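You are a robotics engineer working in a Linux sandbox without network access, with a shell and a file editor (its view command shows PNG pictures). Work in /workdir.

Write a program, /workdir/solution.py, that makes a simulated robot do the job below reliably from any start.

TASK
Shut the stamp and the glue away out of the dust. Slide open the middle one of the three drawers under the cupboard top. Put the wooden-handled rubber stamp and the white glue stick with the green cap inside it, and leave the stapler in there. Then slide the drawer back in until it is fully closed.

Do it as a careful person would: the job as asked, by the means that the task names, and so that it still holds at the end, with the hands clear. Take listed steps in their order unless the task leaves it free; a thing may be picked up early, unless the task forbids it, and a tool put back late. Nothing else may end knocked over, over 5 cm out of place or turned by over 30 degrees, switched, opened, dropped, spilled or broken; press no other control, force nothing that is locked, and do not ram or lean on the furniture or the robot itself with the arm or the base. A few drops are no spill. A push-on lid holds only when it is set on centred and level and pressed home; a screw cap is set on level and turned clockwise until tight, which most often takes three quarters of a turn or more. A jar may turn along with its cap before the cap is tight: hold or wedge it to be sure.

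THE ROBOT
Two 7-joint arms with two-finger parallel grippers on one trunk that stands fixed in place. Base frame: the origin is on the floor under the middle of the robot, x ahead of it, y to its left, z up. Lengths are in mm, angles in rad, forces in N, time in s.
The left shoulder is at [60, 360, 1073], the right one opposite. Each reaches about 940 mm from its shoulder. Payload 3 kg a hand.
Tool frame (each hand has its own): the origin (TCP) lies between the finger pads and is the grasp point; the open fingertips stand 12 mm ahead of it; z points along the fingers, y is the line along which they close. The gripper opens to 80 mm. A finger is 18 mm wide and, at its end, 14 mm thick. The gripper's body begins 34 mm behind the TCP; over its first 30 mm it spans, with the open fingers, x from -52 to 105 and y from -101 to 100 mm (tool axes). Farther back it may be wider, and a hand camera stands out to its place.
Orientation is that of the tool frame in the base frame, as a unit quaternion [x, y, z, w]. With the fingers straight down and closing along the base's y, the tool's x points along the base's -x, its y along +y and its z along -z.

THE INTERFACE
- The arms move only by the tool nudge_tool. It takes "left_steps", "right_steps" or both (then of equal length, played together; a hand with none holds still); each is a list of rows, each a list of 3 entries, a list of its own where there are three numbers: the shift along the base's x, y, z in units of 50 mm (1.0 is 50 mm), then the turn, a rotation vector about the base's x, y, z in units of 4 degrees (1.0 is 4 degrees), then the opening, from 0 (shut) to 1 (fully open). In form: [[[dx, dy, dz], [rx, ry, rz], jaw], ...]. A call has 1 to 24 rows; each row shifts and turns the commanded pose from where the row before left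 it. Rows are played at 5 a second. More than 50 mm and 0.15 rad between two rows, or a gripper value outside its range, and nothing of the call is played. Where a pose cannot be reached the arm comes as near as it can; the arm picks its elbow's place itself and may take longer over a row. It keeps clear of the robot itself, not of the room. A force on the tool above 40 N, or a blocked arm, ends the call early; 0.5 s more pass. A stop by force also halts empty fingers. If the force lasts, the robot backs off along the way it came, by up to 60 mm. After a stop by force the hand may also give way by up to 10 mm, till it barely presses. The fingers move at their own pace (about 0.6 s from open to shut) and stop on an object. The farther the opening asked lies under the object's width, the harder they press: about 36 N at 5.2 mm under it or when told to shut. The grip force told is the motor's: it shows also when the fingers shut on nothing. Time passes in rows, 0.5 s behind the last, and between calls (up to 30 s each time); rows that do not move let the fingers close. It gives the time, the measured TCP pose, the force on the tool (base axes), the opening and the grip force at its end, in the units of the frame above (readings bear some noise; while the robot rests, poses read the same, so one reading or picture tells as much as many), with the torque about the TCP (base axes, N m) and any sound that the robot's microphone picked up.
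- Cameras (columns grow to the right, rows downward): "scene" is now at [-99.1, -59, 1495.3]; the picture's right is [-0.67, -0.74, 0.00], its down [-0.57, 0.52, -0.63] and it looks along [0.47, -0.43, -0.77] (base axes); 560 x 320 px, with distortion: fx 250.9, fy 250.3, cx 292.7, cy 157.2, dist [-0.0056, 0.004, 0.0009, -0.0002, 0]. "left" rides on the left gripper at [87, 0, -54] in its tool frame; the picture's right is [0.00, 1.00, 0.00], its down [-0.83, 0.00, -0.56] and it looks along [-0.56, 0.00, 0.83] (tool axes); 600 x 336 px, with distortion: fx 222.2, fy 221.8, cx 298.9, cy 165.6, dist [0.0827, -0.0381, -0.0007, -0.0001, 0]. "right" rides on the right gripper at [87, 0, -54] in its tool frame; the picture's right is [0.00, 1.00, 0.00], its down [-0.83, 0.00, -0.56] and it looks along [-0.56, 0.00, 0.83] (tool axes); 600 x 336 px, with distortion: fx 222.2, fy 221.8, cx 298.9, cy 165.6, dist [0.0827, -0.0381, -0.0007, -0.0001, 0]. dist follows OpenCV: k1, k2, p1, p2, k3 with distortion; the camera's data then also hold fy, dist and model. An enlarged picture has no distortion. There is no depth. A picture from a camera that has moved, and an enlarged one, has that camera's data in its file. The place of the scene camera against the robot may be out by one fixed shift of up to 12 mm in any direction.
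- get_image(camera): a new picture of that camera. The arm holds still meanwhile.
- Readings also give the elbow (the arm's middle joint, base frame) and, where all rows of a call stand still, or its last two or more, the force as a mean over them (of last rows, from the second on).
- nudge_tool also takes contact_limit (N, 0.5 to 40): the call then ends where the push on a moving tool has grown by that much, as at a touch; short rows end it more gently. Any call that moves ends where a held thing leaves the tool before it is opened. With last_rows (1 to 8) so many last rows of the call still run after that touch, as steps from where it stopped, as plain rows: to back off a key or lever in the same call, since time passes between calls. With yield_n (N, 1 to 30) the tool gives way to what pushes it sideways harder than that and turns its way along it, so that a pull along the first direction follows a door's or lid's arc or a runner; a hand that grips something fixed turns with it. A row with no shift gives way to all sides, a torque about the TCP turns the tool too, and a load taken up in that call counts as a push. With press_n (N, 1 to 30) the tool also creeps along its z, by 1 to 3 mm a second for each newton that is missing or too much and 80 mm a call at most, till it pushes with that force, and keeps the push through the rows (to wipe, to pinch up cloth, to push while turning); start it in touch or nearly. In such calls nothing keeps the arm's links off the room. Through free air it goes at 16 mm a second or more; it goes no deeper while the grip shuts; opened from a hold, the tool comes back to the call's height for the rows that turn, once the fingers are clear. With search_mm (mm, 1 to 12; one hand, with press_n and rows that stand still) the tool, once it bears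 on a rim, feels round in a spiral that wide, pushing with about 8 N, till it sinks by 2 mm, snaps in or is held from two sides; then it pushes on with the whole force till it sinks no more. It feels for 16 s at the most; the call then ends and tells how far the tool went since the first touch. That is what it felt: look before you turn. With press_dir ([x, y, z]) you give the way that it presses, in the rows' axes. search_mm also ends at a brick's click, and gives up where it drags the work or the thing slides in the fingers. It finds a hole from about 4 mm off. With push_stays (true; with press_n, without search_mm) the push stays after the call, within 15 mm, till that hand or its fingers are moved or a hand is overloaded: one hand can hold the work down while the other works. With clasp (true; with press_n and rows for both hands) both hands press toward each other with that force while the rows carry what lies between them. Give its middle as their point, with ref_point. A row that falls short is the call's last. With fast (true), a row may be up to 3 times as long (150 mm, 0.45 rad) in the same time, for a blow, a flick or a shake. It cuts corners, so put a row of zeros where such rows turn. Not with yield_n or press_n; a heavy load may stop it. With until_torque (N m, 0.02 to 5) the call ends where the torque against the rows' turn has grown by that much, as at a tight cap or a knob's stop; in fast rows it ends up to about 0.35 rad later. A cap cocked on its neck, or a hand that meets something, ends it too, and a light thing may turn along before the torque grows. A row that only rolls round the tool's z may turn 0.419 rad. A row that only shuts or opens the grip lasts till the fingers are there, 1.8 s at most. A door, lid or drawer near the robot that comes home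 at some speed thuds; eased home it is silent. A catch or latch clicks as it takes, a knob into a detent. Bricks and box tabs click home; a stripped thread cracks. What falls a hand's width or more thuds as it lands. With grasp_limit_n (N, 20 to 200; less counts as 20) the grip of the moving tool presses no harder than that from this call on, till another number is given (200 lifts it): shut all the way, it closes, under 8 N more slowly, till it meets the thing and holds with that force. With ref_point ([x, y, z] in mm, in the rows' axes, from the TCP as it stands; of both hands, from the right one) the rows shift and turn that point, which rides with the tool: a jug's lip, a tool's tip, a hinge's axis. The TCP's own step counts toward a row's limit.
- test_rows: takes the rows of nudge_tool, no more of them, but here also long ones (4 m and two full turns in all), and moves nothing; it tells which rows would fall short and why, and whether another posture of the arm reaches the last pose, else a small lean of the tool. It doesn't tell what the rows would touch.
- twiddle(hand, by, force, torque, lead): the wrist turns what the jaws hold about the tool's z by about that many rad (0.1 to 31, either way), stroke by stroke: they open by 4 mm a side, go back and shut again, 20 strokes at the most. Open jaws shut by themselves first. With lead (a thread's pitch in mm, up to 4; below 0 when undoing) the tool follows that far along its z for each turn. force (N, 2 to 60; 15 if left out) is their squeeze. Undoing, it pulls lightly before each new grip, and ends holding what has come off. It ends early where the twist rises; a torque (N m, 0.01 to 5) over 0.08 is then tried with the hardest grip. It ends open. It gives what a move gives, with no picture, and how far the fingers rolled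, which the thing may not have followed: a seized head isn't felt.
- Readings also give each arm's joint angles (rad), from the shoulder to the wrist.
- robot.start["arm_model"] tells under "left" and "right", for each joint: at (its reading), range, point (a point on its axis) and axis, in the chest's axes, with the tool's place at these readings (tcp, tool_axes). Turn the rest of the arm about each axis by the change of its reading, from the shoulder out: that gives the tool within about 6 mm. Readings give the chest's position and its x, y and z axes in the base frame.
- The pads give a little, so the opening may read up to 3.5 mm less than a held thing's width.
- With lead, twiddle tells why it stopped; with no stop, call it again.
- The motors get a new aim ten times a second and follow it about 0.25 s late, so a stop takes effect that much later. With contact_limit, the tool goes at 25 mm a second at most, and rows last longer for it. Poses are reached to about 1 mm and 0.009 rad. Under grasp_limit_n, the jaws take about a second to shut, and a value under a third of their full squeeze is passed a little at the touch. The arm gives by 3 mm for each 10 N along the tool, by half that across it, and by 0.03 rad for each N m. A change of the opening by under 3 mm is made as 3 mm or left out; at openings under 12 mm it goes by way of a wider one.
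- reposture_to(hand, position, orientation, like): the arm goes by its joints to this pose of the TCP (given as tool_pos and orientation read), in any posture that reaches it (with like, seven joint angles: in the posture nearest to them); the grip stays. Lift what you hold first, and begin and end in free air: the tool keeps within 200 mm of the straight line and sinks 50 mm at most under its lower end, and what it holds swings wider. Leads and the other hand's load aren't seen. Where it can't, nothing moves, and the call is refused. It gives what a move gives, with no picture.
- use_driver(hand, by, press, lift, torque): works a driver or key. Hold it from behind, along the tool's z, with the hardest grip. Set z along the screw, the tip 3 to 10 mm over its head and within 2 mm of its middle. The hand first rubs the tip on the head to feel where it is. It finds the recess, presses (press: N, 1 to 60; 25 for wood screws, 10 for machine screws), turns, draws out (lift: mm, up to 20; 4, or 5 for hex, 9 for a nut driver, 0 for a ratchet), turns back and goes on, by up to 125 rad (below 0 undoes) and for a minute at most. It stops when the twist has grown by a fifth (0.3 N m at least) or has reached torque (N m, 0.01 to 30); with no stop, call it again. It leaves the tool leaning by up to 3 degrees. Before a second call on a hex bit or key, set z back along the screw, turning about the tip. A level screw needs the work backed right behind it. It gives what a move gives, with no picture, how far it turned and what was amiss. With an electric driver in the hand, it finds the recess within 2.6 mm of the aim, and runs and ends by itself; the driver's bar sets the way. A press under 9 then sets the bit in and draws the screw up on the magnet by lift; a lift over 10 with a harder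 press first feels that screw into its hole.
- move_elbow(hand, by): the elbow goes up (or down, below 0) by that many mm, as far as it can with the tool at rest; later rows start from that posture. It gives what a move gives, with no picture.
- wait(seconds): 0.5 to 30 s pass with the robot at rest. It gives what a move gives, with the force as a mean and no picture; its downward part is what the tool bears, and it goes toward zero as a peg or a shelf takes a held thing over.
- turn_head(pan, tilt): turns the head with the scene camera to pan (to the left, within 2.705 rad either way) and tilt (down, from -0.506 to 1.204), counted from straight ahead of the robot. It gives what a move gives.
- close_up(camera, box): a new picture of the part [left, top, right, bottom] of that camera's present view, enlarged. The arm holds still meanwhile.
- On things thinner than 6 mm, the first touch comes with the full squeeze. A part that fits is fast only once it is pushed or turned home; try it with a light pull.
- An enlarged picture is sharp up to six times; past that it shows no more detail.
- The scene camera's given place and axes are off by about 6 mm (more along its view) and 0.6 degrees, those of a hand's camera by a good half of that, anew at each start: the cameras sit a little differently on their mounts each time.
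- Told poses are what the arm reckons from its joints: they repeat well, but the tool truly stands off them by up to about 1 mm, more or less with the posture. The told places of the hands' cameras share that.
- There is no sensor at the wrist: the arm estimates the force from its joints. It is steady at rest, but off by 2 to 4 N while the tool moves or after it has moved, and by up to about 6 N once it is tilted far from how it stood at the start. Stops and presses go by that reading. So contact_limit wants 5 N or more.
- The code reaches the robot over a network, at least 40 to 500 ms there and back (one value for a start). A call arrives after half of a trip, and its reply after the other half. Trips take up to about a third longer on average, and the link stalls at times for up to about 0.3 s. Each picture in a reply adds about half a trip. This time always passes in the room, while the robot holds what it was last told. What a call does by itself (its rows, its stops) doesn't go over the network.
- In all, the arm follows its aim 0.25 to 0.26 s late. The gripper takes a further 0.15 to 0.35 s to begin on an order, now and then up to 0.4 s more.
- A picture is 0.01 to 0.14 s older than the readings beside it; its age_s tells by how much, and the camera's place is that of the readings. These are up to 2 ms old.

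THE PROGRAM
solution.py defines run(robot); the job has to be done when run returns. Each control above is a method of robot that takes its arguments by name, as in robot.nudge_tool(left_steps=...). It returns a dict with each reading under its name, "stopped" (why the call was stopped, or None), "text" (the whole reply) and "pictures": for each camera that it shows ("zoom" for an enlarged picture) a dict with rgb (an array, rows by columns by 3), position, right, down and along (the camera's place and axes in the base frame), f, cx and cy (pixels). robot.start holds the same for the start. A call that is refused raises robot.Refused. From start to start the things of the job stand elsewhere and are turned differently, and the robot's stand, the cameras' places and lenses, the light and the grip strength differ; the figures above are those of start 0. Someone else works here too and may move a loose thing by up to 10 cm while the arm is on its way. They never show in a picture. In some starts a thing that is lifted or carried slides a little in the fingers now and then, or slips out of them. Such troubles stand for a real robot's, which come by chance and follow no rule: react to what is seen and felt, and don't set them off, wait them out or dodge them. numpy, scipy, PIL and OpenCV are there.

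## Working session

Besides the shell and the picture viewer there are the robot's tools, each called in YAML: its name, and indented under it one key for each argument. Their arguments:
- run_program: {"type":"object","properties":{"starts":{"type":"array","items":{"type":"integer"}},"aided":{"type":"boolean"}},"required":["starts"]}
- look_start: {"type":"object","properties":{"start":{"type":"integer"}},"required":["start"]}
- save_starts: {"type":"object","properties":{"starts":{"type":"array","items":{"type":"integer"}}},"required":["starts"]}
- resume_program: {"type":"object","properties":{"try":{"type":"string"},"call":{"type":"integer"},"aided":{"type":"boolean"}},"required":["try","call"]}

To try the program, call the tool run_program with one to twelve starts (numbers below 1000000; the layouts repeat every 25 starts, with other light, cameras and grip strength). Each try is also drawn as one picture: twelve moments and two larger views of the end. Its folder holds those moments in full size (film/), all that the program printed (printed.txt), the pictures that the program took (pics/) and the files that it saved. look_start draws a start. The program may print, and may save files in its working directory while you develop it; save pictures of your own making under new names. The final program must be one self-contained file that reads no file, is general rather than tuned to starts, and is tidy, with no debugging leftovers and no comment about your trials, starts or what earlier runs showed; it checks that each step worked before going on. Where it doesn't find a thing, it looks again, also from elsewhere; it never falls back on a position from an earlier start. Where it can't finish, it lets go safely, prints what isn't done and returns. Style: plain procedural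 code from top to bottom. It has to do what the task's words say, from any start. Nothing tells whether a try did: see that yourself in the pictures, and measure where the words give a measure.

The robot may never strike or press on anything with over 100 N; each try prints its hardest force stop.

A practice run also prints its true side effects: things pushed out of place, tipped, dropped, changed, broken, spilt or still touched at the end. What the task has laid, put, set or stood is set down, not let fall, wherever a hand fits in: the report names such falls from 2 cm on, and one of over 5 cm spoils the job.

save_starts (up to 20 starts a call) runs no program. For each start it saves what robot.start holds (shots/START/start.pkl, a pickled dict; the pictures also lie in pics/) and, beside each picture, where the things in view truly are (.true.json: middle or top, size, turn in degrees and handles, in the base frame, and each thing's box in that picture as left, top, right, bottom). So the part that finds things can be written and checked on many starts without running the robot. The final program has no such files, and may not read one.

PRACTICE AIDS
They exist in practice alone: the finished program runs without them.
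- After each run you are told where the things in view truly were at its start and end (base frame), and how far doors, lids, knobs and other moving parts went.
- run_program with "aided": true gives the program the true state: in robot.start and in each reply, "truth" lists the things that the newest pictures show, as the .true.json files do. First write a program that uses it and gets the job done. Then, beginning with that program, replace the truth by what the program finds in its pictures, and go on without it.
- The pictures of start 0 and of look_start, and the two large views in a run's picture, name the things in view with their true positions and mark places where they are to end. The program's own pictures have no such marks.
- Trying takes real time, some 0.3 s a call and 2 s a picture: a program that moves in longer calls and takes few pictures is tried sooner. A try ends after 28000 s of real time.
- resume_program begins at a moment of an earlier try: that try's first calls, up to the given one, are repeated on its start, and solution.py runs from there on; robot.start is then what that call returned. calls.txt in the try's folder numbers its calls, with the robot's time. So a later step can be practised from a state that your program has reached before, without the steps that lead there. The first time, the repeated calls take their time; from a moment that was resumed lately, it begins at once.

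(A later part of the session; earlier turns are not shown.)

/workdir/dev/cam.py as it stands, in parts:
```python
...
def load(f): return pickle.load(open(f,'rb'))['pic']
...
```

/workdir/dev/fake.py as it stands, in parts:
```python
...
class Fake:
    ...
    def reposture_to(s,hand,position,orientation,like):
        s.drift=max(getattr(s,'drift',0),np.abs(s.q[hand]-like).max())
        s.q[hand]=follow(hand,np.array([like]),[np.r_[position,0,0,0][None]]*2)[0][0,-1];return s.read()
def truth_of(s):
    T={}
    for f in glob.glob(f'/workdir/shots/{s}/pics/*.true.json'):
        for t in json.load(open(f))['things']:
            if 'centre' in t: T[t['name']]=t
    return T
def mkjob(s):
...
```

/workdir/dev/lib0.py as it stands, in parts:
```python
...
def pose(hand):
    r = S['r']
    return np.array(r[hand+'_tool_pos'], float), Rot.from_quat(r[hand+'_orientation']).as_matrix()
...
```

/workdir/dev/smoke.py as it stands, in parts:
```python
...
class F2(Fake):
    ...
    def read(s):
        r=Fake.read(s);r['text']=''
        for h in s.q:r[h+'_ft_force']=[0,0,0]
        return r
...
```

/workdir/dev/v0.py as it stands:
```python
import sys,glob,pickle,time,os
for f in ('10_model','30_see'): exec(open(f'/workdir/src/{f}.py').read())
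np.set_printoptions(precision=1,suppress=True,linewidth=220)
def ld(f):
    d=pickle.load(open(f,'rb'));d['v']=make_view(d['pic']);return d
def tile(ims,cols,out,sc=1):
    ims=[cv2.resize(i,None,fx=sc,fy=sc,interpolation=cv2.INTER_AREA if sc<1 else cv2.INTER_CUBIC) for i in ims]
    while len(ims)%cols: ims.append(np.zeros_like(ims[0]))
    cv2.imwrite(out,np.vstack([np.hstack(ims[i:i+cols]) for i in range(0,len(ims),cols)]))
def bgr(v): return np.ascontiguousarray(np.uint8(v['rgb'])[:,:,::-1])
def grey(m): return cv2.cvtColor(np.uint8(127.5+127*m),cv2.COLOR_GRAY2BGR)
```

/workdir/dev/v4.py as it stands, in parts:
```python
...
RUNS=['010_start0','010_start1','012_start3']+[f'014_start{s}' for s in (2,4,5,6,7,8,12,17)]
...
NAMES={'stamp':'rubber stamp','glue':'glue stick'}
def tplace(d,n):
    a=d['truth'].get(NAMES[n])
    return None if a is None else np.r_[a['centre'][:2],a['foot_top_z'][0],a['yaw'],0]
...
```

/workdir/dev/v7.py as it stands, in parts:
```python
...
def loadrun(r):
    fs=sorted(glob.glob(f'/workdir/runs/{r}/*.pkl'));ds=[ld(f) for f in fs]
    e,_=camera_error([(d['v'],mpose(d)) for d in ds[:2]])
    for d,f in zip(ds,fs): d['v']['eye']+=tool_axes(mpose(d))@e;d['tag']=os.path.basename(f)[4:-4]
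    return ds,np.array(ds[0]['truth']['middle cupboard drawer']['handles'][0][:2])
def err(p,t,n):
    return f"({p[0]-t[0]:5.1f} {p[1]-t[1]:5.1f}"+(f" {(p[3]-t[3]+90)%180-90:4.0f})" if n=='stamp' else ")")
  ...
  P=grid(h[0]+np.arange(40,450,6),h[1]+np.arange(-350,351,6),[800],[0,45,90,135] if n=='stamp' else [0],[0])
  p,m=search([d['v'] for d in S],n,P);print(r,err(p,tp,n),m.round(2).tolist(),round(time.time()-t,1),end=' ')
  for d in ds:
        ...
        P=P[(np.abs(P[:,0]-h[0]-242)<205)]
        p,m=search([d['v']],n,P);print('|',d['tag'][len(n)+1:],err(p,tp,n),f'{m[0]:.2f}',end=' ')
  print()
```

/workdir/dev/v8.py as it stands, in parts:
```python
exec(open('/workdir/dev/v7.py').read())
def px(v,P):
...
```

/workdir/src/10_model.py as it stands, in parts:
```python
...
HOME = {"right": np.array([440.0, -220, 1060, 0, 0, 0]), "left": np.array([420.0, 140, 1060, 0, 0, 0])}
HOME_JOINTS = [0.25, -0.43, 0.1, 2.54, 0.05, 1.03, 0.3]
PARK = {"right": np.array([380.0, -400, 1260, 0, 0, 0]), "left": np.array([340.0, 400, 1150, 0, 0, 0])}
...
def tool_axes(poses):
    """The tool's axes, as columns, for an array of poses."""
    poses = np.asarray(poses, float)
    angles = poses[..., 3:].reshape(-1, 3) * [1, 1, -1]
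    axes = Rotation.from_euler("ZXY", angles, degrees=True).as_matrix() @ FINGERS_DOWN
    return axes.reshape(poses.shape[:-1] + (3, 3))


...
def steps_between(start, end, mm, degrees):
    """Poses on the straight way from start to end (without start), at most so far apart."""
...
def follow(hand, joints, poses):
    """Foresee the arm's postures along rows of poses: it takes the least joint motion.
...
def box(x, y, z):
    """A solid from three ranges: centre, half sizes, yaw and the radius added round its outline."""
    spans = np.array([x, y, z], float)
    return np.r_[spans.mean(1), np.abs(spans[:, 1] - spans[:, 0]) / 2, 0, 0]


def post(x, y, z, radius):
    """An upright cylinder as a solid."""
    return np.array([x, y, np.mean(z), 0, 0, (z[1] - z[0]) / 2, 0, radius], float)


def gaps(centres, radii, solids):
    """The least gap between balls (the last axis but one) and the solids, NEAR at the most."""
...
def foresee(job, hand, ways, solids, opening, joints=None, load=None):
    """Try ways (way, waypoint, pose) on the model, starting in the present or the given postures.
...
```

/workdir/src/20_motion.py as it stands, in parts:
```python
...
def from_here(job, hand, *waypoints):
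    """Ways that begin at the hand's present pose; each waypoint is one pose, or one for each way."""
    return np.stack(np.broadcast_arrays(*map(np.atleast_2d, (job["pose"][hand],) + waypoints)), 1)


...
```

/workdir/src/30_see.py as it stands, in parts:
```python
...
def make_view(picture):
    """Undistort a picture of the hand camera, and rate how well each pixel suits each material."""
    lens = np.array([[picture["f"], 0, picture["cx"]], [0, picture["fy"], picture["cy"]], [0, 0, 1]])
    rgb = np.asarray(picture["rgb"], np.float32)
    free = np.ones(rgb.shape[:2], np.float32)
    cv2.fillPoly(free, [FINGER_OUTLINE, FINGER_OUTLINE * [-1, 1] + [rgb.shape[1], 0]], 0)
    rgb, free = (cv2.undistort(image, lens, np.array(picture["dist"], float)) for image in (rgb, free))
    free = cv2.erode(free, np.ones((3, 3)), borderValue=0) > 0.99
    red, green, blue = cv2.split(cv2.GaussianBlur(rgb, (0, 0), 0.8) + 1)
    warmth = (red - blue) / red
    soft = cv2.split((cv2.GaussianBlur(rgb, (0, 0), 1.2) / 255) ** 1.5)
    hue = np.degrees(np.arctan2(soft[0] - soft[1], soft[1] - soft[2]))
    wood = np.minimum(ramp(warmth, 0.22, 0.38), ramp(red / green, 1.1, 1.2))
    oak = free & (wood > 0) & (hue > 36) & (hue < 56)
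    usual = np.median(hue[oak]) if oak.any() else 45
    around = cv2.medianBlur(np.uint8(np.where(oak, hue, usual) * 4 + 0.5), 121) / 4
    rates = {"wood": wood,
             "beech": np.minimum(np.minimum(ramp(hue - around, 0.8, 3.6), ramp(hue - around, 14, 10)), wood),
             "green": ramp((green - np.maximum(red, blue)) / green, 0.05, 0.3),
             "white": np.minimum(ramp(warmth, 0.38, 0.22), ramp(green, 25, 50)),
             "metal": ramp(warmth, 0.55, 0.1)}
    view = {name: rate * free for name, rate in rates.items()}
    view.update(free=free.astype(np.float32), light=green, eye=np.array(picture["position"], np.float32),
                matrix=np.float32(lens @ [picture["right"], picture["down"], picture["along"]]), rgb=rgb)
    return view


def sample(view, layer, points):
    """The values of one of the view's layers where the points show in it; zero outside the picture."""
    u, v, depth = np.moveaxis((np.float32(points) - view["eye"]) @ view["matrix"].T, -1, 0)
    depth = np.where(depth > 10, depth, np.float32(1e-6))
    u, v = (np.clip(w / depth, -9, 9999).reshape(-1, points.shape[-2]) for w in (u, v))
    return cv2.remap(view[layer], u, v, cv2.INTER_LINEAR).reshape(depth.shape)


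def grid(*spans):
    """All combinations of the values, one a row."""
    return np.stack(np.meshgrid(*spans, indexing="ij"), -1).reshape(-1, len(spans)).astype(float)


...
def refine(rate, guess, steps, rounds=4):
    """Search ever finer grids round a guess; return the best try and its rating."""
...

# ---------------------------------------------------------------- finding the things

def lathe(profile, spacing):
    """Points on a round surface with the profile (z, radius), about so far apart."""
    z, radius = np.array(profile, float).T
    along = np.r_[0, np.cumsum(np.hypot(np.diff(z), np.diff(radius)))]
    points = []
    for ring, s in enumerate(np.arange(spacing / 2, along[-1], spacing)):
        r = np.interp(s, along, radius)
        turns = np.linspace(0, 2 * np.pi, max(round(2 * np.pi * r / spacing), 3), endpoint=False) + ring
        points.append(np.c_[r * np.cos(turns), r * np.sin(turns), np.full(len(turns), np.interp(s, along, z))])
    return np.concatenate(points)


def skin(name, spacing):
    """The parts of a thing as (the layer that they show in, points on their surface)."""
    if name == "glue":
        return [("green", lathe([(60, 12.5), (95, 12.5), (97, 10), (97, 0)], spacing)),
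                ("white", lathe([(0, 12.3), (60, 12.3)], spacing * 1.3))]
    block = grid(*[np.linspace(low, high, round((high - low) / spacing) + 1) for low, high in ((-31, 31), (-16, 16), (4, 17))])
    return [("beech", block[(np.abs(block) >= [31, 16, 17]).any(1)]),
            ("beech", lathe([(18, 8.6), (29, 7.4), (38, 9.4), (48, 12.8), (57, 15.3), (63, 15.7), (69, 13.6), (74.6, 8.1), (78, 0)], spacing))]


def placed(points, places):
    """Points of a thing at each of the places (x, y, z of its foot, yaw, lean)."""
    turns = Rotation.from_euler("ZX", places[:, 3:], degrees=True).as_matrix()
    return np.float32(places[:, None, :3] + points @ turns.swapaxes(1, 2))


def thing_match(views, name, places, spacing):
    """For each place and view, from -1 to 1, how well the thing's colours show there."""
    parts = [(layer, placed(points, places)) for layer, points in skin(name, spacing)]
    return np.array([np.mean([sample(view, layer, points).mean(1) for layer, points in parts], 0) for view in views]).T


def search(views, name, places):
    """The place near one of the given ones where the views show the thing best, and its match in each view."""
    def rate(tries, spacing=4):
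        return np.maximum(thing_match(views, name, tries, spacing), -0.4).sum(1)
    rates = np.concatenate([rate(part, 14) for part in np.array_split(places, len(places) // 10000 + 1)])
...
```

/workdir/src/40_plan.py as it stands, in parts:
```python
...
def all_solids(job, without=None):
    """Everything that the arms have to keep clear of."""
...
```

View /tmp/a.png

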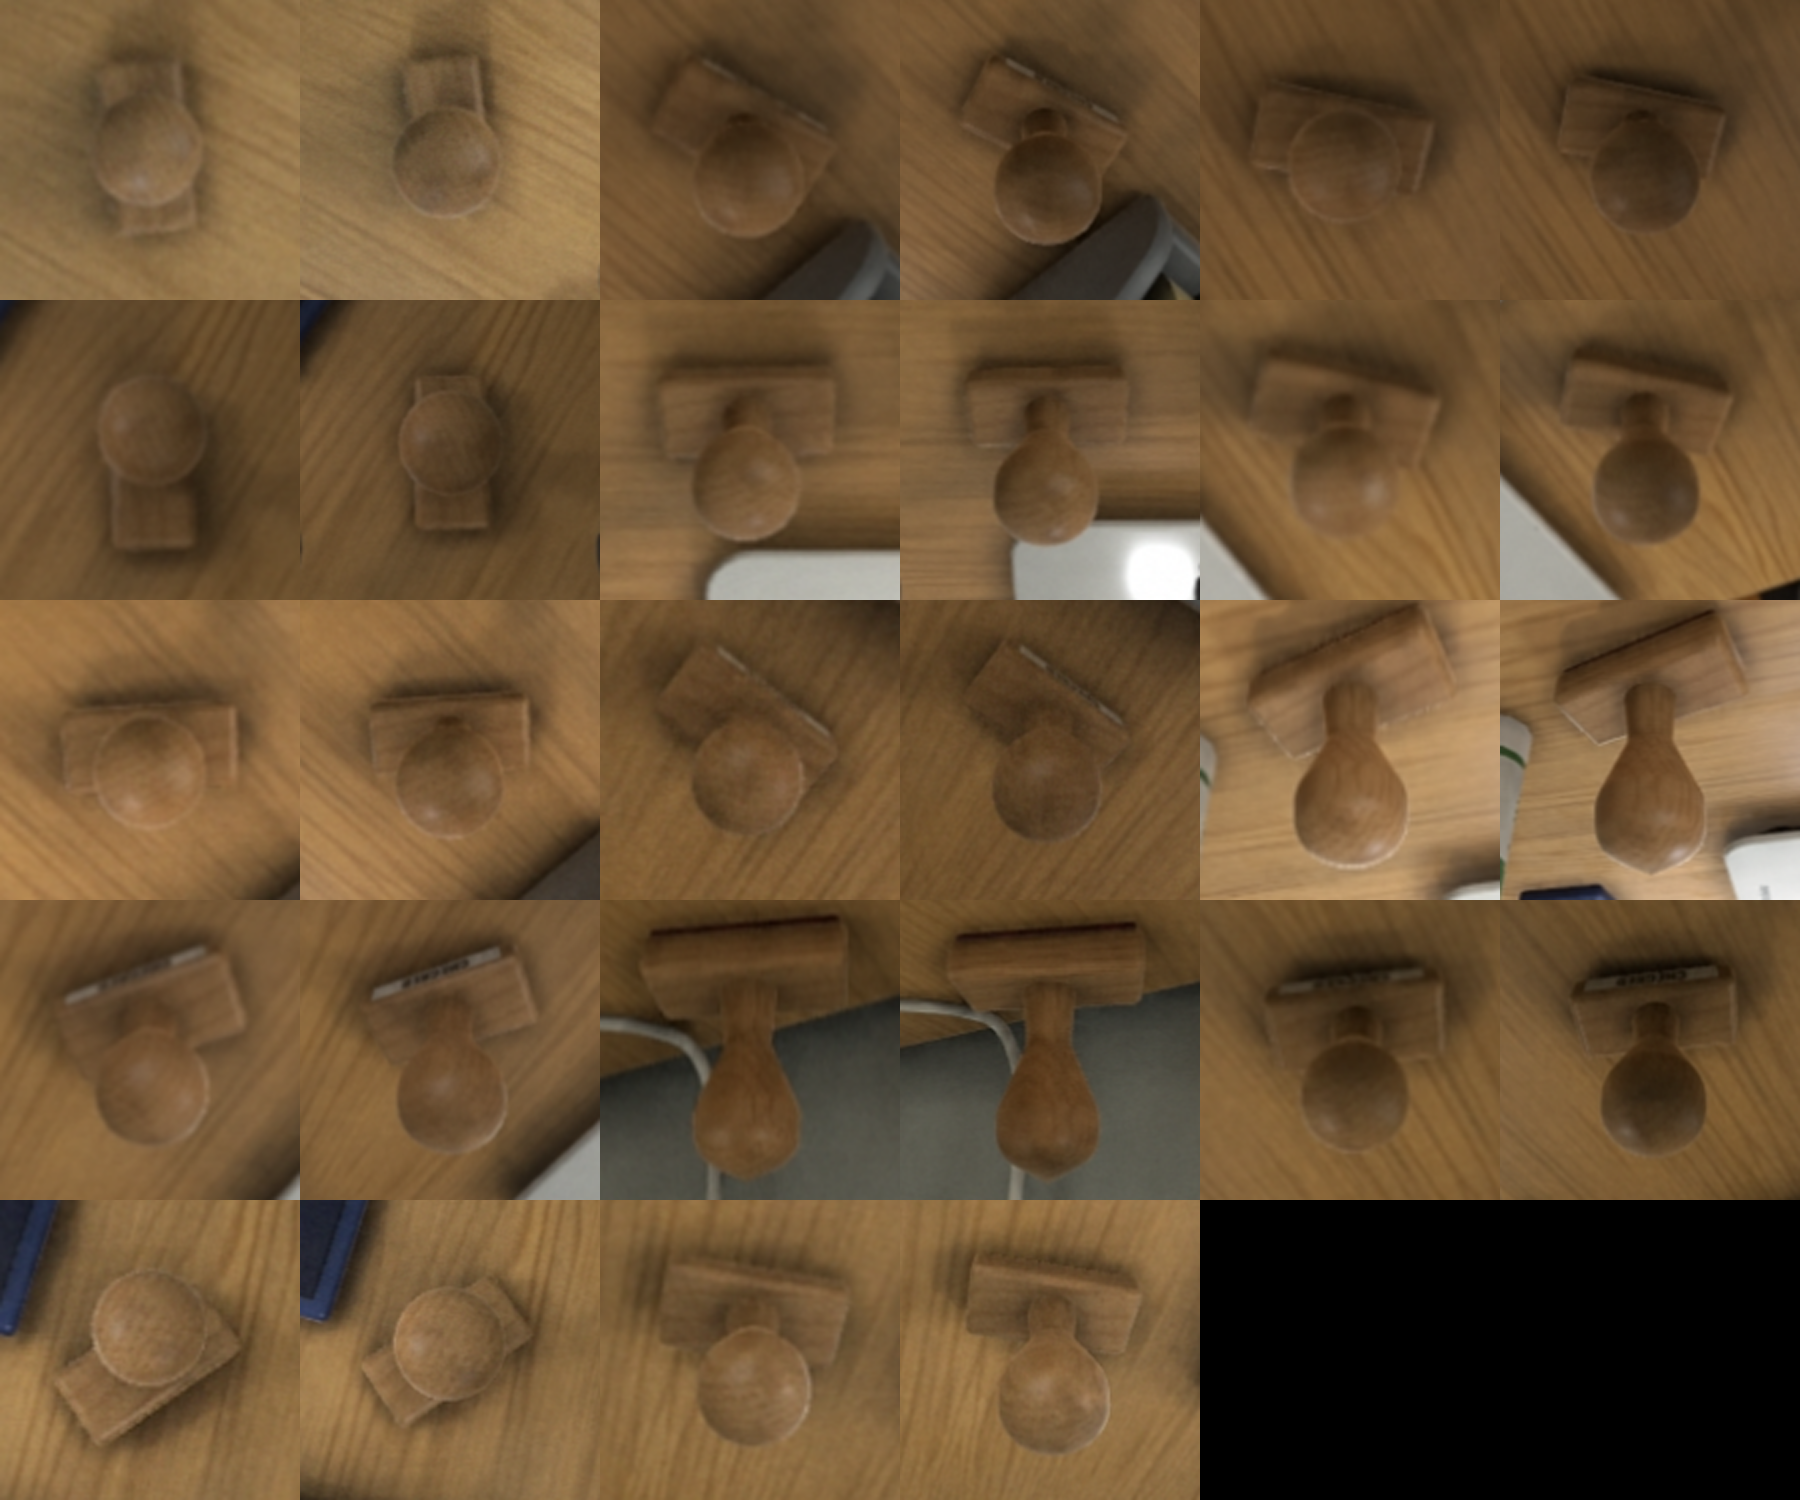

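```bash
cd /workdir && python3 - <<'EOF'
s=open('src/30_see.py').read()
i=s.index('# ---------------------------------------------------------------- finding the things')
s=s[:i]+'''# ---------------------------------------------------------------- finding the things

def circle(count):
    """The cosines and sines of so many evenly spaced angles."""
    turns = np.arange(count) * 2 * np.pi / count
    return np.c_[np.cos(turns), np.sin(turns)]


# What a thing looks like, in its own frame. BODY: points within it, by the layer that they show in.
# RIM: points on its sharp edges, with their direction. LIMB: the outline of its round parts, as
# (height, radius, share sideways, share lengthways).
BODY = {"glue": [("green", grid([-6, 6], [-6, 6], [66, 78, 90])), ("plain", grid([-6, 6], [-6, 6], [8, 24, 40]))],
        "stamp": [("beech", np.r_[grid([-24, -8, 8, 24], [-9, 9], [12]), grid([0], [0], [30, 42]),
                                  grid([-7, 7], [-7, 7], [55, 68])])]}
RIM = {"glue": np.c_[circle(16) * 12, np.full(16, 96.5), circle(16)[:, ::-1] * [-1, 1], np.zeros(16)],
       "stamp": np.r_[grid(np.linspace(-27, 27, 10), [-16, 16], [16.5], [1], [0], [0]),
                      grid([-31, 31], np.linspace(-12, 12, 6), [16.5], [0], [1], [0])]}
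LIMB = {"glue": grid(np.linspace(5, 92, 12), [12.4], [-1, 1], [0]),
        "stamp": np.r_[np.c_[np.full(32, 61.5), np.full(32, 15.7), circle(32)], grid([24, 31], [7.8], [-1, 1], [0])]}


def turned(vectors, places):
    """Vectors of a thing's own frame in the base's axes, for each place (x, y, z of its foot, yaw, lean)."""
    return np.float32(vectors @ Rotation.from_euler("ZX", places[:, 3:], degrees=True).as_matrix().swapaxes(1, 2))


def unit(vectors):
    """The vectors scaled to a length of one."""
    return vectors / (np.linalg.norm(vectors, axis=-1, keepdims=True) + 1e-9)


def colour_match(views, name, places):
    """For each place and view, from -1 to 1, how well the thing's colours show there."""
    parts = [(layer, places[:, None, :3] + turned(points, places)) for layer, points in BODY[name]]
    return np.array([np.min([sample(view, layer, points).mean(1) for layer, points in parts], 0) for view in views]).T


def outline_match(views, name, places):
    """For each place and view, from -1 to 1, how well the picture's edges run along the thing's outline."""
    foot, limb = np.float32(places[:, None, :3]), np.float32(LIMB[name])
    rim, along = foot + turned(RIM[name][:, :3], places), turned(RIM[name][:, 3:], places)
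    axis = turned(np.array([[0, 0, 1.0]]), places)
    centres = foot + axis * limb[:, :1]
    matches = []
    for view in views:
        sight = unit(centres - view["eye"])
        sideways = unit(np.cross(sight, axis))
        outward = sideways * limb[:, 2:3] + np.cross(sight, sideways) * limb[:, 3:]
        points = np.concatenate([rim, centres + outward * limb[:, 1:2]], 1)
        normals = np.concatenate([np.cross(rim - view["eye"], along), outward], 1)
        u, v = np.moveaxis(unit(normals @ view["axes"][:2].T), -1, 0)
        matches.append((sample(view, "upright", points) * (u * u - v * v) + sample(view, "slant", points) * 2 * u * v).mean(1))
    return np.array(matches).T


def thing_match(views, name, places):
    """For each place and view, how well the thing's colours and outline show there."""
    return 0.4 * np.maximum(colour_match(views, name, places), -0.3) + outline_match(views, name, places)


def fit_thing(views, name, guess, reach):
    """The place within reach of a guess at which the views show the thing best, and its match in each view."""
    def rate(places):
        return thing_match(views, name, places).sum(1)
    turns = np.arange(-20, 21, 10) if guess[4] else np.arange(0, 180, 12) if name == "stamp" else [0]
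    tries = guess + grid(*[np.arange(-reach, reach + 0.1, 2)] * 2, [0], turns, [0])
    place, _ = refine(rate, tries[rate(tries).argmax()], [0.8, 0.8, 0, 3 * (len(turns) > 1), 0], 2)
    return place, thing_match(views, name, place[None])[0]


def search(views, name, places):
    """The place near one of the given ones at which the views show the thing best, and its match in each view."""
    rates = np.concatenate([np.maximum(colour_match(views, name, part), -0.3).sum(1)
                            for part in np.array_split(places, len(places) // 10000 + 1)])
    found = []
    for _ in range(4):
        guess = places[rates.argmax()]
        found.append(fit_thing(views, name, guess, 12))
        rates[np.linalg.norm(places[:, :2] - guess[:2], axis=1) < 18] = -np.inf
    return max(found, key=lambda pair: pair[1].sum())
'''
s=s.replace('''    view = {name: rate''','''    levels = np.log(cv2.GaussianBlur(rgb, (0, 0), 0.7) + 12)
    down, across = np.gradient(levels, axis=(0, 1))
    strength, upright, slant = (cv2.GaussianBlur(product.mean(2), (0, 0), 0.8)
                                for product in (across ** 2 + down ** 2, across ** 2 - down ** 2, 2 * across * down))
    strength += 0.5 * cv2.GaussianBlur(strength, (0, 0), 4) + 0.01 ** 2
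    rates.update(plain=-wood, upright=upright / strength, slant=slant / strength)
    view = {name: rate''').replace('''matrix=np.float32(lens @ [picture["right"], picture["down"], picture["along"]])''','''axes=np.float32([picture["right"], picture["down"], picture["along"]]),
                matrix=np.float32(lens @ [picture["right"], picture["down"], picture["along"]])''')
open('src/30_see.py','w').write(s)
s=open('dev/v7.py').read()
s=s.replace("m.round(2).tolist()","' '.join(f'{x:.2f}' for x in m)").replace("""        p,m=search([d['v']],n,P);print('|',d['tag'][len(n)+1:],err(p,tp,n),f'{m[0]:.2f}',end=' ')""",
"""        p,m=fit_thing([d['v']],n,tp+[3,-5,0,40,0],12)
        q,k=search([d['v']],n,P[np.linalg.norm(P[:,:2]-tp[:2],axis=1)>30])
        print('|',d['tag'][len(n)+1:],err(p,tp,n),f'{m[0]:.2f}/{k[0]:.2f}',end=' ')""")
open('dev/v7.py','w').write(s)
EOF
python3 dev/v7.py glue; python3 dev/v7.py stamp
```

```text
010_start0 ( -2.8   0.8) 0.83 0.00 0.95 0.1 | b95 (  1.0  -1.0) 0.90/0.03 | b45 (  1.0  -2.2) 0.90/0.05 | b0 (  0.2   1.4) 0.74/0.46 
010_start1 ( -3.0   1.6) 0.80 0.81 0.92 0.1 | b95 ( -0.2   0.2) 1.08/0.01 | b45 ( -1.8   0.6) 1.02/0.57 | b0 (  9.4   1.0) 0.85/0.63 
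012_start3 ( -0.2   2.6) 0.89 0.09 1.02 0.1 | b95 (  0.6   2.2) 0.85/0.04 | b45 (  1.0   1.4) 0.77/0.03 | b0 ( -1.0   3.8) 0.59/0.48 
014_start2 ( -1.2  -0.8) 0.78 0.75 0.86 0.1 | b95 ( -0.2  -0.6) 1.08/0.03 | b45 ( -1.0  -0.6) 0.98/0.62 | b0 (  5.4   0.6) 0.81/0.67 
014_start4 (  0.0  -0.8) 0.17 0.87 0.94 0.1 | b95 (  0.2   1.4) 0.87/0.01 | b45 ( -0.2   1.8) 1.01/0.01 | b0 ( -1.4   4.2) 0.97/0.50 | b95 (  1.4  -0.6) 0.96/0.02 | b45 (  2.2  -1.8) 0.94/0.34 | b0 (  0.2   5.0) 0.84/0.54 
014_start5 (  1.8  -1.6) 0.49 0.10 0.31 0.1 | b95 ( -1.4  -1.4) 1.02/0.02 | b45 ( -2.2  -0.2) 1.04/0.67 | b0 (  1.0  -5.0) 0.85/0.67 
014_start6 (  2.6  -2.2) 0.92 0.89 0.99 0.1 | b95 (  0.6  -1.8) 1.02/0.15 | b45 (  0.6  -2.6) 1.07/0.09 | b0 (  0.6   2.2) 0.80/0.49 
014_start7 ( -3.8  -0.2) 0.13 0.72 0.88 0.1 | b95 ( -1.4   1.8) 0.92/0.01 | b45 ( -1.4   1.4) 0.81/0.02 | b0 (  0.2   1.0) 0.75/0.42 
014_start8 ( -0.2   1.8) 0.79 0.53 0.87 0.1 | b95 (  0.2  -0.2) 1.02/0.02 | b45 (  0.6  -0.6) 0.97/0.60 | b0 (  1.8   5.4) 0.85/0.67 
014_start12 (  0.8  -1.0) 0.98 0.71 1.12 0.1 | b95 (  0.6   0.6) 1.09/0.03 | b45 ( -0.2   0.2) 1.10/0.01 | b0 ( -0.6  -0.2) 0.91/0.49 
014_start17 ( -1.0   3.0) 0.60 0.00 1.00 0.1 | b95 (  1.0   2.2) 1.07/0.04 | b45 (  1.0   3.0) 1.02/0.56 | b0 (  1.0  -1.8) 0.80/0.61 
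010_start0 ( -2.0  -0.6   -1) 0.73 0.65 0.74 0.4 | b95 (  0.2  -0.2    6) 0.58/0.32 | b45 (  0.6  -0.6    4) 0.66/0.40 | b0 (  1.0  -1.0  -10) 0.45/0.12 
010_start1 (  0.4   2.2    0) 0.60 0.04 0.73 0.5 | b95 ( -1.4   2.6   -5) 0.48/0.05 | b45 ( -0.6   2.6   -4) 0.50/0.05 | b0 (  1.0   1.4  -22) 0.53/0.10 
012_start3 (  1.2   2.8    2) 0.38 0.53 0.15 0.5 | b95 ( -0.2   3.4    7) 0.42/0.06 | b45 (  1.0   1.8    1) 0.31/0.05 | b0 (  1.0   1.8   -6) 0.55/0.05 
014_start2 ( -1.0  -1.8   -4) 0.00 0.72 0.67 0.5 | b95 (  0.2   0.2   -0) 0.60/0.45 | b45 (  0.6   0.6   37) 0.47/0.04 | b0 (  1.4   0.6    2) 0.50/0.09 | b95 (  1.0  -0.2    4) 0.58/0.23 | b45 (  1.0   0.2   -2) 0.54/0.22 | b0 (  1.4  -3.4   19) 0.49/0.19 
014_start4 (  0.0  -0.6    0) 0.76 0.73 0.75 0.5 | b95 (  2.2   0.2   -6) 0.55/0.05 | b45 (  1.8   0.6   -5) 0.66/0.24 | b0 (  4.2   0.2  -20) 0.48/0.30 
014_start5 (  0.4   0.6   -1) 0.63 0.01 0.69 0.5 | b95 ( -3.4   3.4   -2) 0.40/0.06 | b45 ( -2.2   1.4    1) 0.28/0.11 | b0 ( -1.4   0.6   -6) 0.42/0.08 
014_start6 (  2.0  -0.2    0) 0.48 0.12 0.65 0.5 | b95 (  0.6   0.2   -6) 0.59/0.05 | b45 ( -1.8  -0.6   -2) 0.42/0.22 | b0 ( -2.6  -1.4    2) 0.55/0.25 
014_start7 ( -2.4  -0.6   -3) 0.74 0.54 0.69 0.4 | b95 ( -0.2   0.2    1) 0.84/0.39 | b45 (  0.2   1.0    1) 0.84/0.31 | b0 ( -0.2   0.2    2) 0.70/0.44 
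014_start8 (  1.6   0.0    2) 0.63 0.64 0.70 0.6 | b95 ( -0.2   0.6   -2) 0.76/0.36 | b45 (  0.6   0.6   -0) 0.78/0.27 | b0 (  0.2  -0.2   -0) 0.67/0.32 
014_start12 (  0.6  -1.2   -4) 0.80 0.79 0.81 0.4 | b95 (  3.4  -2.6    1) 0.83/0.54 | b45 (  4.6  -3.4   -2) 0.88/0.62 | b0 (  1.0  -1.4   -0) 0.83/0.53 | b95 ( -3.8   1.0   -8) 0.53/0.07 | b45 ( -3.4  -0.6    4) 0.56/0.07 | b0 ( -0.6  -1.4   28) 0.51/0.25 
014_start17 ( -1.0   0.0    1) 0.00 0.77 0.51 0.4 | b95 (  0.6   1.4   48) 0.72/0.36 | b45 (  1.0   1.4    2) 0.65/0.04 | b0 (  1.4   1.0   -2) 0.55/0.17 | b95 ( -0.6   1.0   -2) 0.75/0.04 | b45 (  0.2   1.0   -5) 0.81/0.26 | b0 ( -1.0   0.2   -5) 0.69/0.33 
```

```bash
cd /workdir && cat > dev/v9.py <<'EOF'
exec(open('/workdir/dev/v7.py').read())
import json
D={'glue':[],'stamp':[]}
for r in RUNS:
    ds,h=loadrun(r);s=int(r.split('start')[1]);T={}
    for f in glob.glob(f'/workdir/shots/{s}/pics/*.true.json'):
        for t in json.load(open(f))['things']:
            if 'centre' in t: T[t['name']]=t
    seen=set()
    for d in ds:
        for n,a in d['truth'].items():
            if 'centre' in a and n not in seen:
                if n in T and np.linalg.norm(np.subtract(a['centre'],T[n]['centre']))>3 and 'drawer' not in n and 'stapler' not in n and (n not in NAMES.values() or 'survey' in d['tag']):
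                    print(r,d['tag'],n,T[n]['centre'],a['centre']);seen.add(n)
                T.setdefault(n,a)
        for n in D:
            if (d['tag'] in (n+'_b95',n+'_b45') or 'survey' in d['tag']) and tplace(d,n) is not None: D[n].append((d['v'],tplace(d,n)))
def sc(n): return np.mean([outline_match([v],n,p[None])[0,0] for v,p in D[n]])
def setg(x):
    RIM['glue']=np.c_[circle(16)*x[0],np.full(16,x[1]),circle(16)[:,::-1]*[-1,1],np.zeros(16)]
    LIMB['glue']=np.r_[grid(np.linspace(5,55,7),[x[2]],[-1,1],[0]),grid(np.linspace(63,92,5),[x[3]],[-1,1],[0])]
def sets(x):
    RIM['stamp']=np.r_[grid(np.linspace(-27,27,10),[-x[0],x[0]],[x[1]],[1],[0],[0]),grid([-x[2],x[2]],np.linspace(-12,12,6),[x[1]],[0],[1],[0])]
    LIMB['stamp']=np.r_[np.c_[np.full(32,x[3]),np.full(32,x[4]),circle(32)],grid([24,31],[x[5]],[-1,1],[0])]
for n,f,x in (('glue',setg,[12,96.5,12.4,12.4]),('stamp',sets,[16,16.5,31,61.5,15.7,7.8])):
    x=np.array(x);f(x);print(n,sc(n))
    for it in range(2):
      for i in range(len(x)):
        c=[]
        for s in (-3,-2,-1,-.5,0,.5,1,2,3):
            y=x.copy();y[i]+=s/(1+it);f(y);c.append((sc(n),s/(1+it)))
        x[i]+=max(c)[1];print(i,x[i],' '.join(f'{a:.3f}' for a,_ in c))
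    f(x);print(n,x.tolist(),sc(n))
EOF
python3 dev/v9.py
```

```text
014_start4 survey0 rubber stamp [703.0, -46.0, 839.0] [426.0, -251.0, 688.0]
glue 0.38893345
0 11.5 0.357 0.380 0.393 0.393 0.389 0.381 0.370 0.338 0.307
1 94.5 0.401 0.413 0.409 0.402 0.393 0.382 0.369 0.343 0.322
2 12.9 0.308 0.353 0.392 0.405 0.413 0.413 0.408 0.383 0.350
3 11.4 0.380 0.406 0.419 0.419 0.413 0.401 0.385 0.348 0.315
0 11.75 0.387 0.401 0.413 0.417 0.419 0.421 0.421 0.415 0.404
1 94.75 0.398 0.408 0.416 0.419 0.421 0.421 0.421 0.416 0.409
2 12.65 0.400 0.413 0.421 0.422 0.421 0.420 0.416 0.406 0.391
3 11.65 0.396 0.408 0.417 0.420 0.422 0.422 0.421 0.416 0.404
glue [11.75, 94.75, 12.65, 11.65] 0.4222714
stamp 0.28647935
0 14.0 0.286 0.294 0.294 0.291 0.286 0.282 0.279 0.273 0.270
1 16.0 0.282 0.289 0.294 0.295 0.294 0.292 0.289 0.278 0.263
2 30.5 0.264 0.282 0.294 0.296 0.295 0.291 0.287 0.278 0.270
3 62.0 0.265 0.279 0.290 0.294 0.296 0.296 0.294 0.286 0.275
4 15.2 0.228 0.257 0.288 0.296 0.296 0.287 0.270 0.224 0.184
5 7.3 0.292 0.294 0.296 0.296 0.296 0.295 0.293 0.289 0.287
0 14.5 0.282 0.288 0.293 0.295 0.296 0.297 0.297 0.296 0.293
1 16.0 0.291 0.294 0.296 0.297 0.297 0.297 0.297 0.295 0.293
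2 30.5 0.284 0.291 0.295 0.297 0.297 0.297 0.296 0.293 0.288
3 62.25 0.288 0.293 0.296 0.296 0.297 0.297 0.297 0.295 0.292
4 15.45 0.261 0.277 0.290 0.294 0.297 0.298 0.296 0.287 0.270
5 7.05 0.296 0.297 0.298 0.298 0.298 0.298 0.297 0.296 0.294
stamp [14.5, 16.0, 30.5, 62.25, 15.45, 7.05] 0.29781067
```

```bash
cd /workdir && python3 - <<'EOF'
s=open('src/30_see.py').read()
s=s.replace('circle(16) * 12, np.full(16, 96.5)','circle(16) * 11.8, np.full(16, 95)').replace('[-16, 16], [16.5], [1]','[-14.7, 14.7], [16], [1]').replace('grid([-31, 31], np.linspace(-12, 12, 6), [16.5]','grid([-30.5, 30.5], np.linspace(-12, 12, 6), [16]')
s=s.replace('[12.4], [-1, 1]','[12.3], [-1, 1]').replace('np.full(32, 61.5), np.full(32, 15.7)','np.full(32, 62), np.full(32, 15.4)').replace('[7.8]','[7.2]')
open('src/30_see.py','w').write(s)
EOF
cat > dev/v10.py <<'EOF'
exec(open('/workdir/dev/fake.py').read())
exec(open('/workdir/dev/v0.py').read())
base=ld('/workdir/runs/014_start2/001_home.pkl')['v']
def fview(pose):
    R=tool_axes(pose);ax=np.array([[0,1,0],[-.827,0,-.562],[-.562,0,.827]])@R.T
    return dict(base,eye=np.float32(pose[:3]+R@[86.5,0,-54]),matrix=np.float32(np.array([[222,0,299],[0,222,165.6],[0,0,1]])@ax))
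def cover(poses):
    C=grid(np.arange(45,445,25),np.arange(-325,340,25));n=0
    for p in poses:
        v=fview(np.array(p,float));ok=True
        for z in (815,865,890):
            P=np.c_[C,np.full(len(C),z)]
            ok=ok&(sample(v,'free',P[:,None]+grid([-12,12],[-12,12],[0])).min(1)>.5)
            L=P[:,None]+(v['eye']-P)[:,None]*np.linspace(0,.6,40)[:,None]
            if z>820: ok=ok&(gaps(L,0,[box((82,140),(-100,50),(800,865))])>0)
        n=n+ok
    return n.reshape(16,-1)
sets=[[(40,-40,990,0,0,12),(40,200,990,-25,0,12),(150,40,1000,0,0,10)],
      [(40,-40,1020,0,0,8),(40,200,1000,-25,0,18),(170,40,1010,0,0,18)],
      [(20,-60,1040,0,0,18),(50,190,1020,-20,0,18),(170,40,1010,0,0,18),(90,40,1060,0,0,-5)]]
for S in sets:
    print(S);print('\n'.join(''.join(map(str,r)) for r in cover(S)))
for s in range(20):
    T=truth_of(s);h=np.array(T['middle cupboard drawer']['handles'][0][:2])
    print(s,h,[(np.array(T[m]['centre'][:2])-h).tolist() for m in ('rubber stamp','glue stick')],end='; ')
EOF
python3 dev/v10.py
```

```text
[(40, -40, 990, 0, 0, 12), (40, 200, 990, -25, 0, 12), (150, 40, 1000, 0, 0, 10)]
000011222222222222221111110
000222222222222222222111111
012222222000000022222211111
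122222222000000023333311111
222221122222222223333331111
221110111222222122233333111
111101111222222222223322311
111011111222223222222222221
100011111222223222222112223
000111112222233222222111222
001111101111333322111001122
011111001112333322111000112
111110001112333322110000011
111100001122333322210000001
111000011222333332210000000
110000012223333332210000000
[(40, -40, 1020, 0, 0, 8), (40, 200, 1000, -25, 0, 18), (170, 40, 1010, 0, 0, 18)]
000112222222222222222111000
002222222222222222222211110
122222222000000022222221111
222222222000000022222222111
222222221111112222222222211
222222122222222333333332221
222100111222222222223333221
111001111222223222222333322
100011112222233222222233332
000111112222233322222111233
001111112222333322222111123
011111112223333322222111113
111111112233333322222111111
111111122333333322221111111
111110011223333332210000011
111100012223333332210000001
[(20, -60, 1040, 0, 0, 18), (50, 190, 1020, -20, 0, 18), (170, 40, 1010, 0, 0, 18), (90, 40, 1060, 0, 0, -5)]
011122223333333333333211110
111122333333333333333322211
111333333000000033333332222
122333333000000033333333222
223333333333333333333333322
233333344444444444444443332
233333443334444444444444333
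333334322222334444433333433
333332222222334444433333343
332322222222334444433333334
112111222223344433322233333
121111222223444433322212233
211111222223444433322111222
111111222224444433322111122
111110111124444443321000012
111100111134444443321000001
0 [ 529. -295.] [[352.0, 45.0], [242.0, -60.0]]; 1 [ 529. -295.] [[198.0, -91.0], [319.0, -6.0]]; 2 [ 579. -245.] [[351.0, 137.0], [302.0, 8.0]]; 3 [ 629. -295.] [[282.0, -48.0], [207.0, -25.0]]; 4 [ 529. -195.] [[174.0, 149.0], [246.0, 172.0]]; 5 [ 529. -195.] [[220.0, -75.0], [325.0, -100.0]]; 6 [ 529. -145.] [[202.0, -47.0], [101.0, 181.0]]; 7 [ 579. -145.] [[244.0, 17.0], [315.0, 37.0]]; 8 [ 529. -145.] [[208.0, 52.0], [309.0, 1.0]]; 9 [ 529. -195.] [[56.0, 168.0], [296.0, 111.0]]; 10 [ 579. -245.] [[282.0, -26.0], [346.0, 30.0]]; 11 [ 529. -195.] [[277.0, 28.0], [248.0, -87.0]]; 12 [ 529. -295.] [[407.0, 44.0], [190.0, 33.0]]; 13 [ 529. -245.] [[224.0, 73.0], [149.0, 102.0]]; 14 [ 529. -295.] [[283.0, -16.0], [335.0, -122.0]]; 15 [ 679. -245.] [[223.0, -11.0], [89.0, 92.0]]; 16 [ 629. -195.] [[205.0, 122.0], [76.0, 107.0]]; 17 [ 579. -245.] [[339.0, 170.0], [193.0, -125.0]]; 18 [ 579. -195.] [[286.0, 86.0], [192.0, -33.0]]; 19 [ 529. -145.] [[268.0, -16.0], [216.0, 44.0]]; 
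```

```bash
cd /workdir && cat > dev/v11.py <<'EOF'
src=open('/workdir/dev/v10.py').read();exec(src[:src.index('sets=')])
cand=grid([-20,40,100,160,220],[-60,40,140,240],[1000,1050,1100],[-50,-25,0,25],[0],[0,10,20,30])
job=mkjob(2);job['robot'].reposture_to('right',HOME['right'][:3],None,HOME_JOINTS);job['robot'].q['left']=follow('left',job['robot'].q['left'][None],[p[None] for p in steps_between(job['pose']['left'],PARK['left'],20,7)])[0][0,-1]
job['state']=job['robot'].read();job['pose']['right']=HOME['right'].copy();job['place']={}
ok=np.ones(len(cand),bool)
for h in ((529,-295),(529,-145),(679,-245),(629,-145),(629,-295)):
    job['handle']=np.array(h,float);job['pulled']=278
    job['clutter']=[box((h[0]+26,h[0]+458),(h[1]-364,h[1]+364),(800,900))];job['stapler']=None
    P=cand+np.r_[h,0,0,0,0]
    g=np.concatenate([foresee(job,'right',from_here(job,'right',p),all_solids(job),80)[0].min(1) for p in np.array_split(P,6)]);ok&=g>12;print(h,(g>12).sum())
cand=cand[ok];print(len(cand))
C=grid(np.arange(45,445,25),np.arange(-325,340,25))
W=(gaps(np.c_[C,np.full(len(C),805)][:,None],0,[box((82,140),(-100,50),(800,865)),post(345,-255,(800,830),88)])>10)*np.where((C[:,1]>-200)&(C[:,1]<270),1,.3)
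cov=np.array([cover([p]).ravel()*np.clip(380/np.linalg.norm(np.c_[C,np.full(len(C),850)]-fview(p)['eye'],axis=1),0,1) for p in cand])
def val(n): return (W*(1-np.exp(-1.2*n))).sum(-1)
ch=[]
for k in range(7):
    ch.append(val(cov[ch].sum(0)+cov).argmax())
    if k==3:
      for it in range(3):
        for i in range(len(ch)):
            ch[i]=val(cov[ch[:i]+ch[i+1:]].sum(0)+cov).argmax()
    if k in (3,6): print(cand[ch].tolist());print('\n'.join(''.join(map(str,r)) for r in cover(cand[ch])))
EOF
python3 dev/v11.py
```

```text
(529, -295) 932
(529, -145) 837
(679, -245) 667
(629, -145) 674
(629, -295) 839
626
[[-20.0, 40.0, 1050.0, 0.0, 0.0, 30.0], [40.0, 140.0, 1000.0, -25.0, 0.0, 30.0], [-20.0, 40.0, 1100.0, 0.0, 0.0, 20.0], [-20.0, -60.0, 1050.0, 0.0, 0.0, 30.0]]
012334444444444444333322221
233444444444444444443332222
334444444000000044444433222
344444444000000044444444322
444444444444444444444444442
444444444444444444444444443
444444444444444444444444444
444444444444444444444444444
444444444444444444444444444
333444444444444444444444444
333344444444444444444444444
333333444444444444444444444
333333344444444444444444444
333333344444444444444444444
333333444444444444444444444
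222224444444444444444444443
[[-20.0, 40.0, 1050.0, 0.0, 0.0, 30.0], [40.0, 140.0, 1000.0, -25.0, 0.0, 30.0], [-20.0, 40.0, 1100.0, 0.0, 0.0, 20.0], [-20.0, -60.0, 1050.0, 0.0, 0.0, 30.0], [-20.0, 240.0, 1050.0, -25.0, 0.0, 30.0], [-20.0, 40.0, 1100.0, 0.0, 0.0, 20.0], [40.0, 40.0, 1050.0, -25.0, 0.0, 30.0]]
235667777776666666555544332
466777777777776666665554444
667777777000000066666655444
677777777000000077666666544
777777777777777777776666664
777777777777777777777766665
777777777777777777777776666
777777777777777777777777666
777777777777777777777777666
666777777777777777777777766
666677777777777777777777766
666666777777777777777777776
666666677777777777777777776
666666677777777777777777777
566666777777777777777777777
333447777777777777777777775
```

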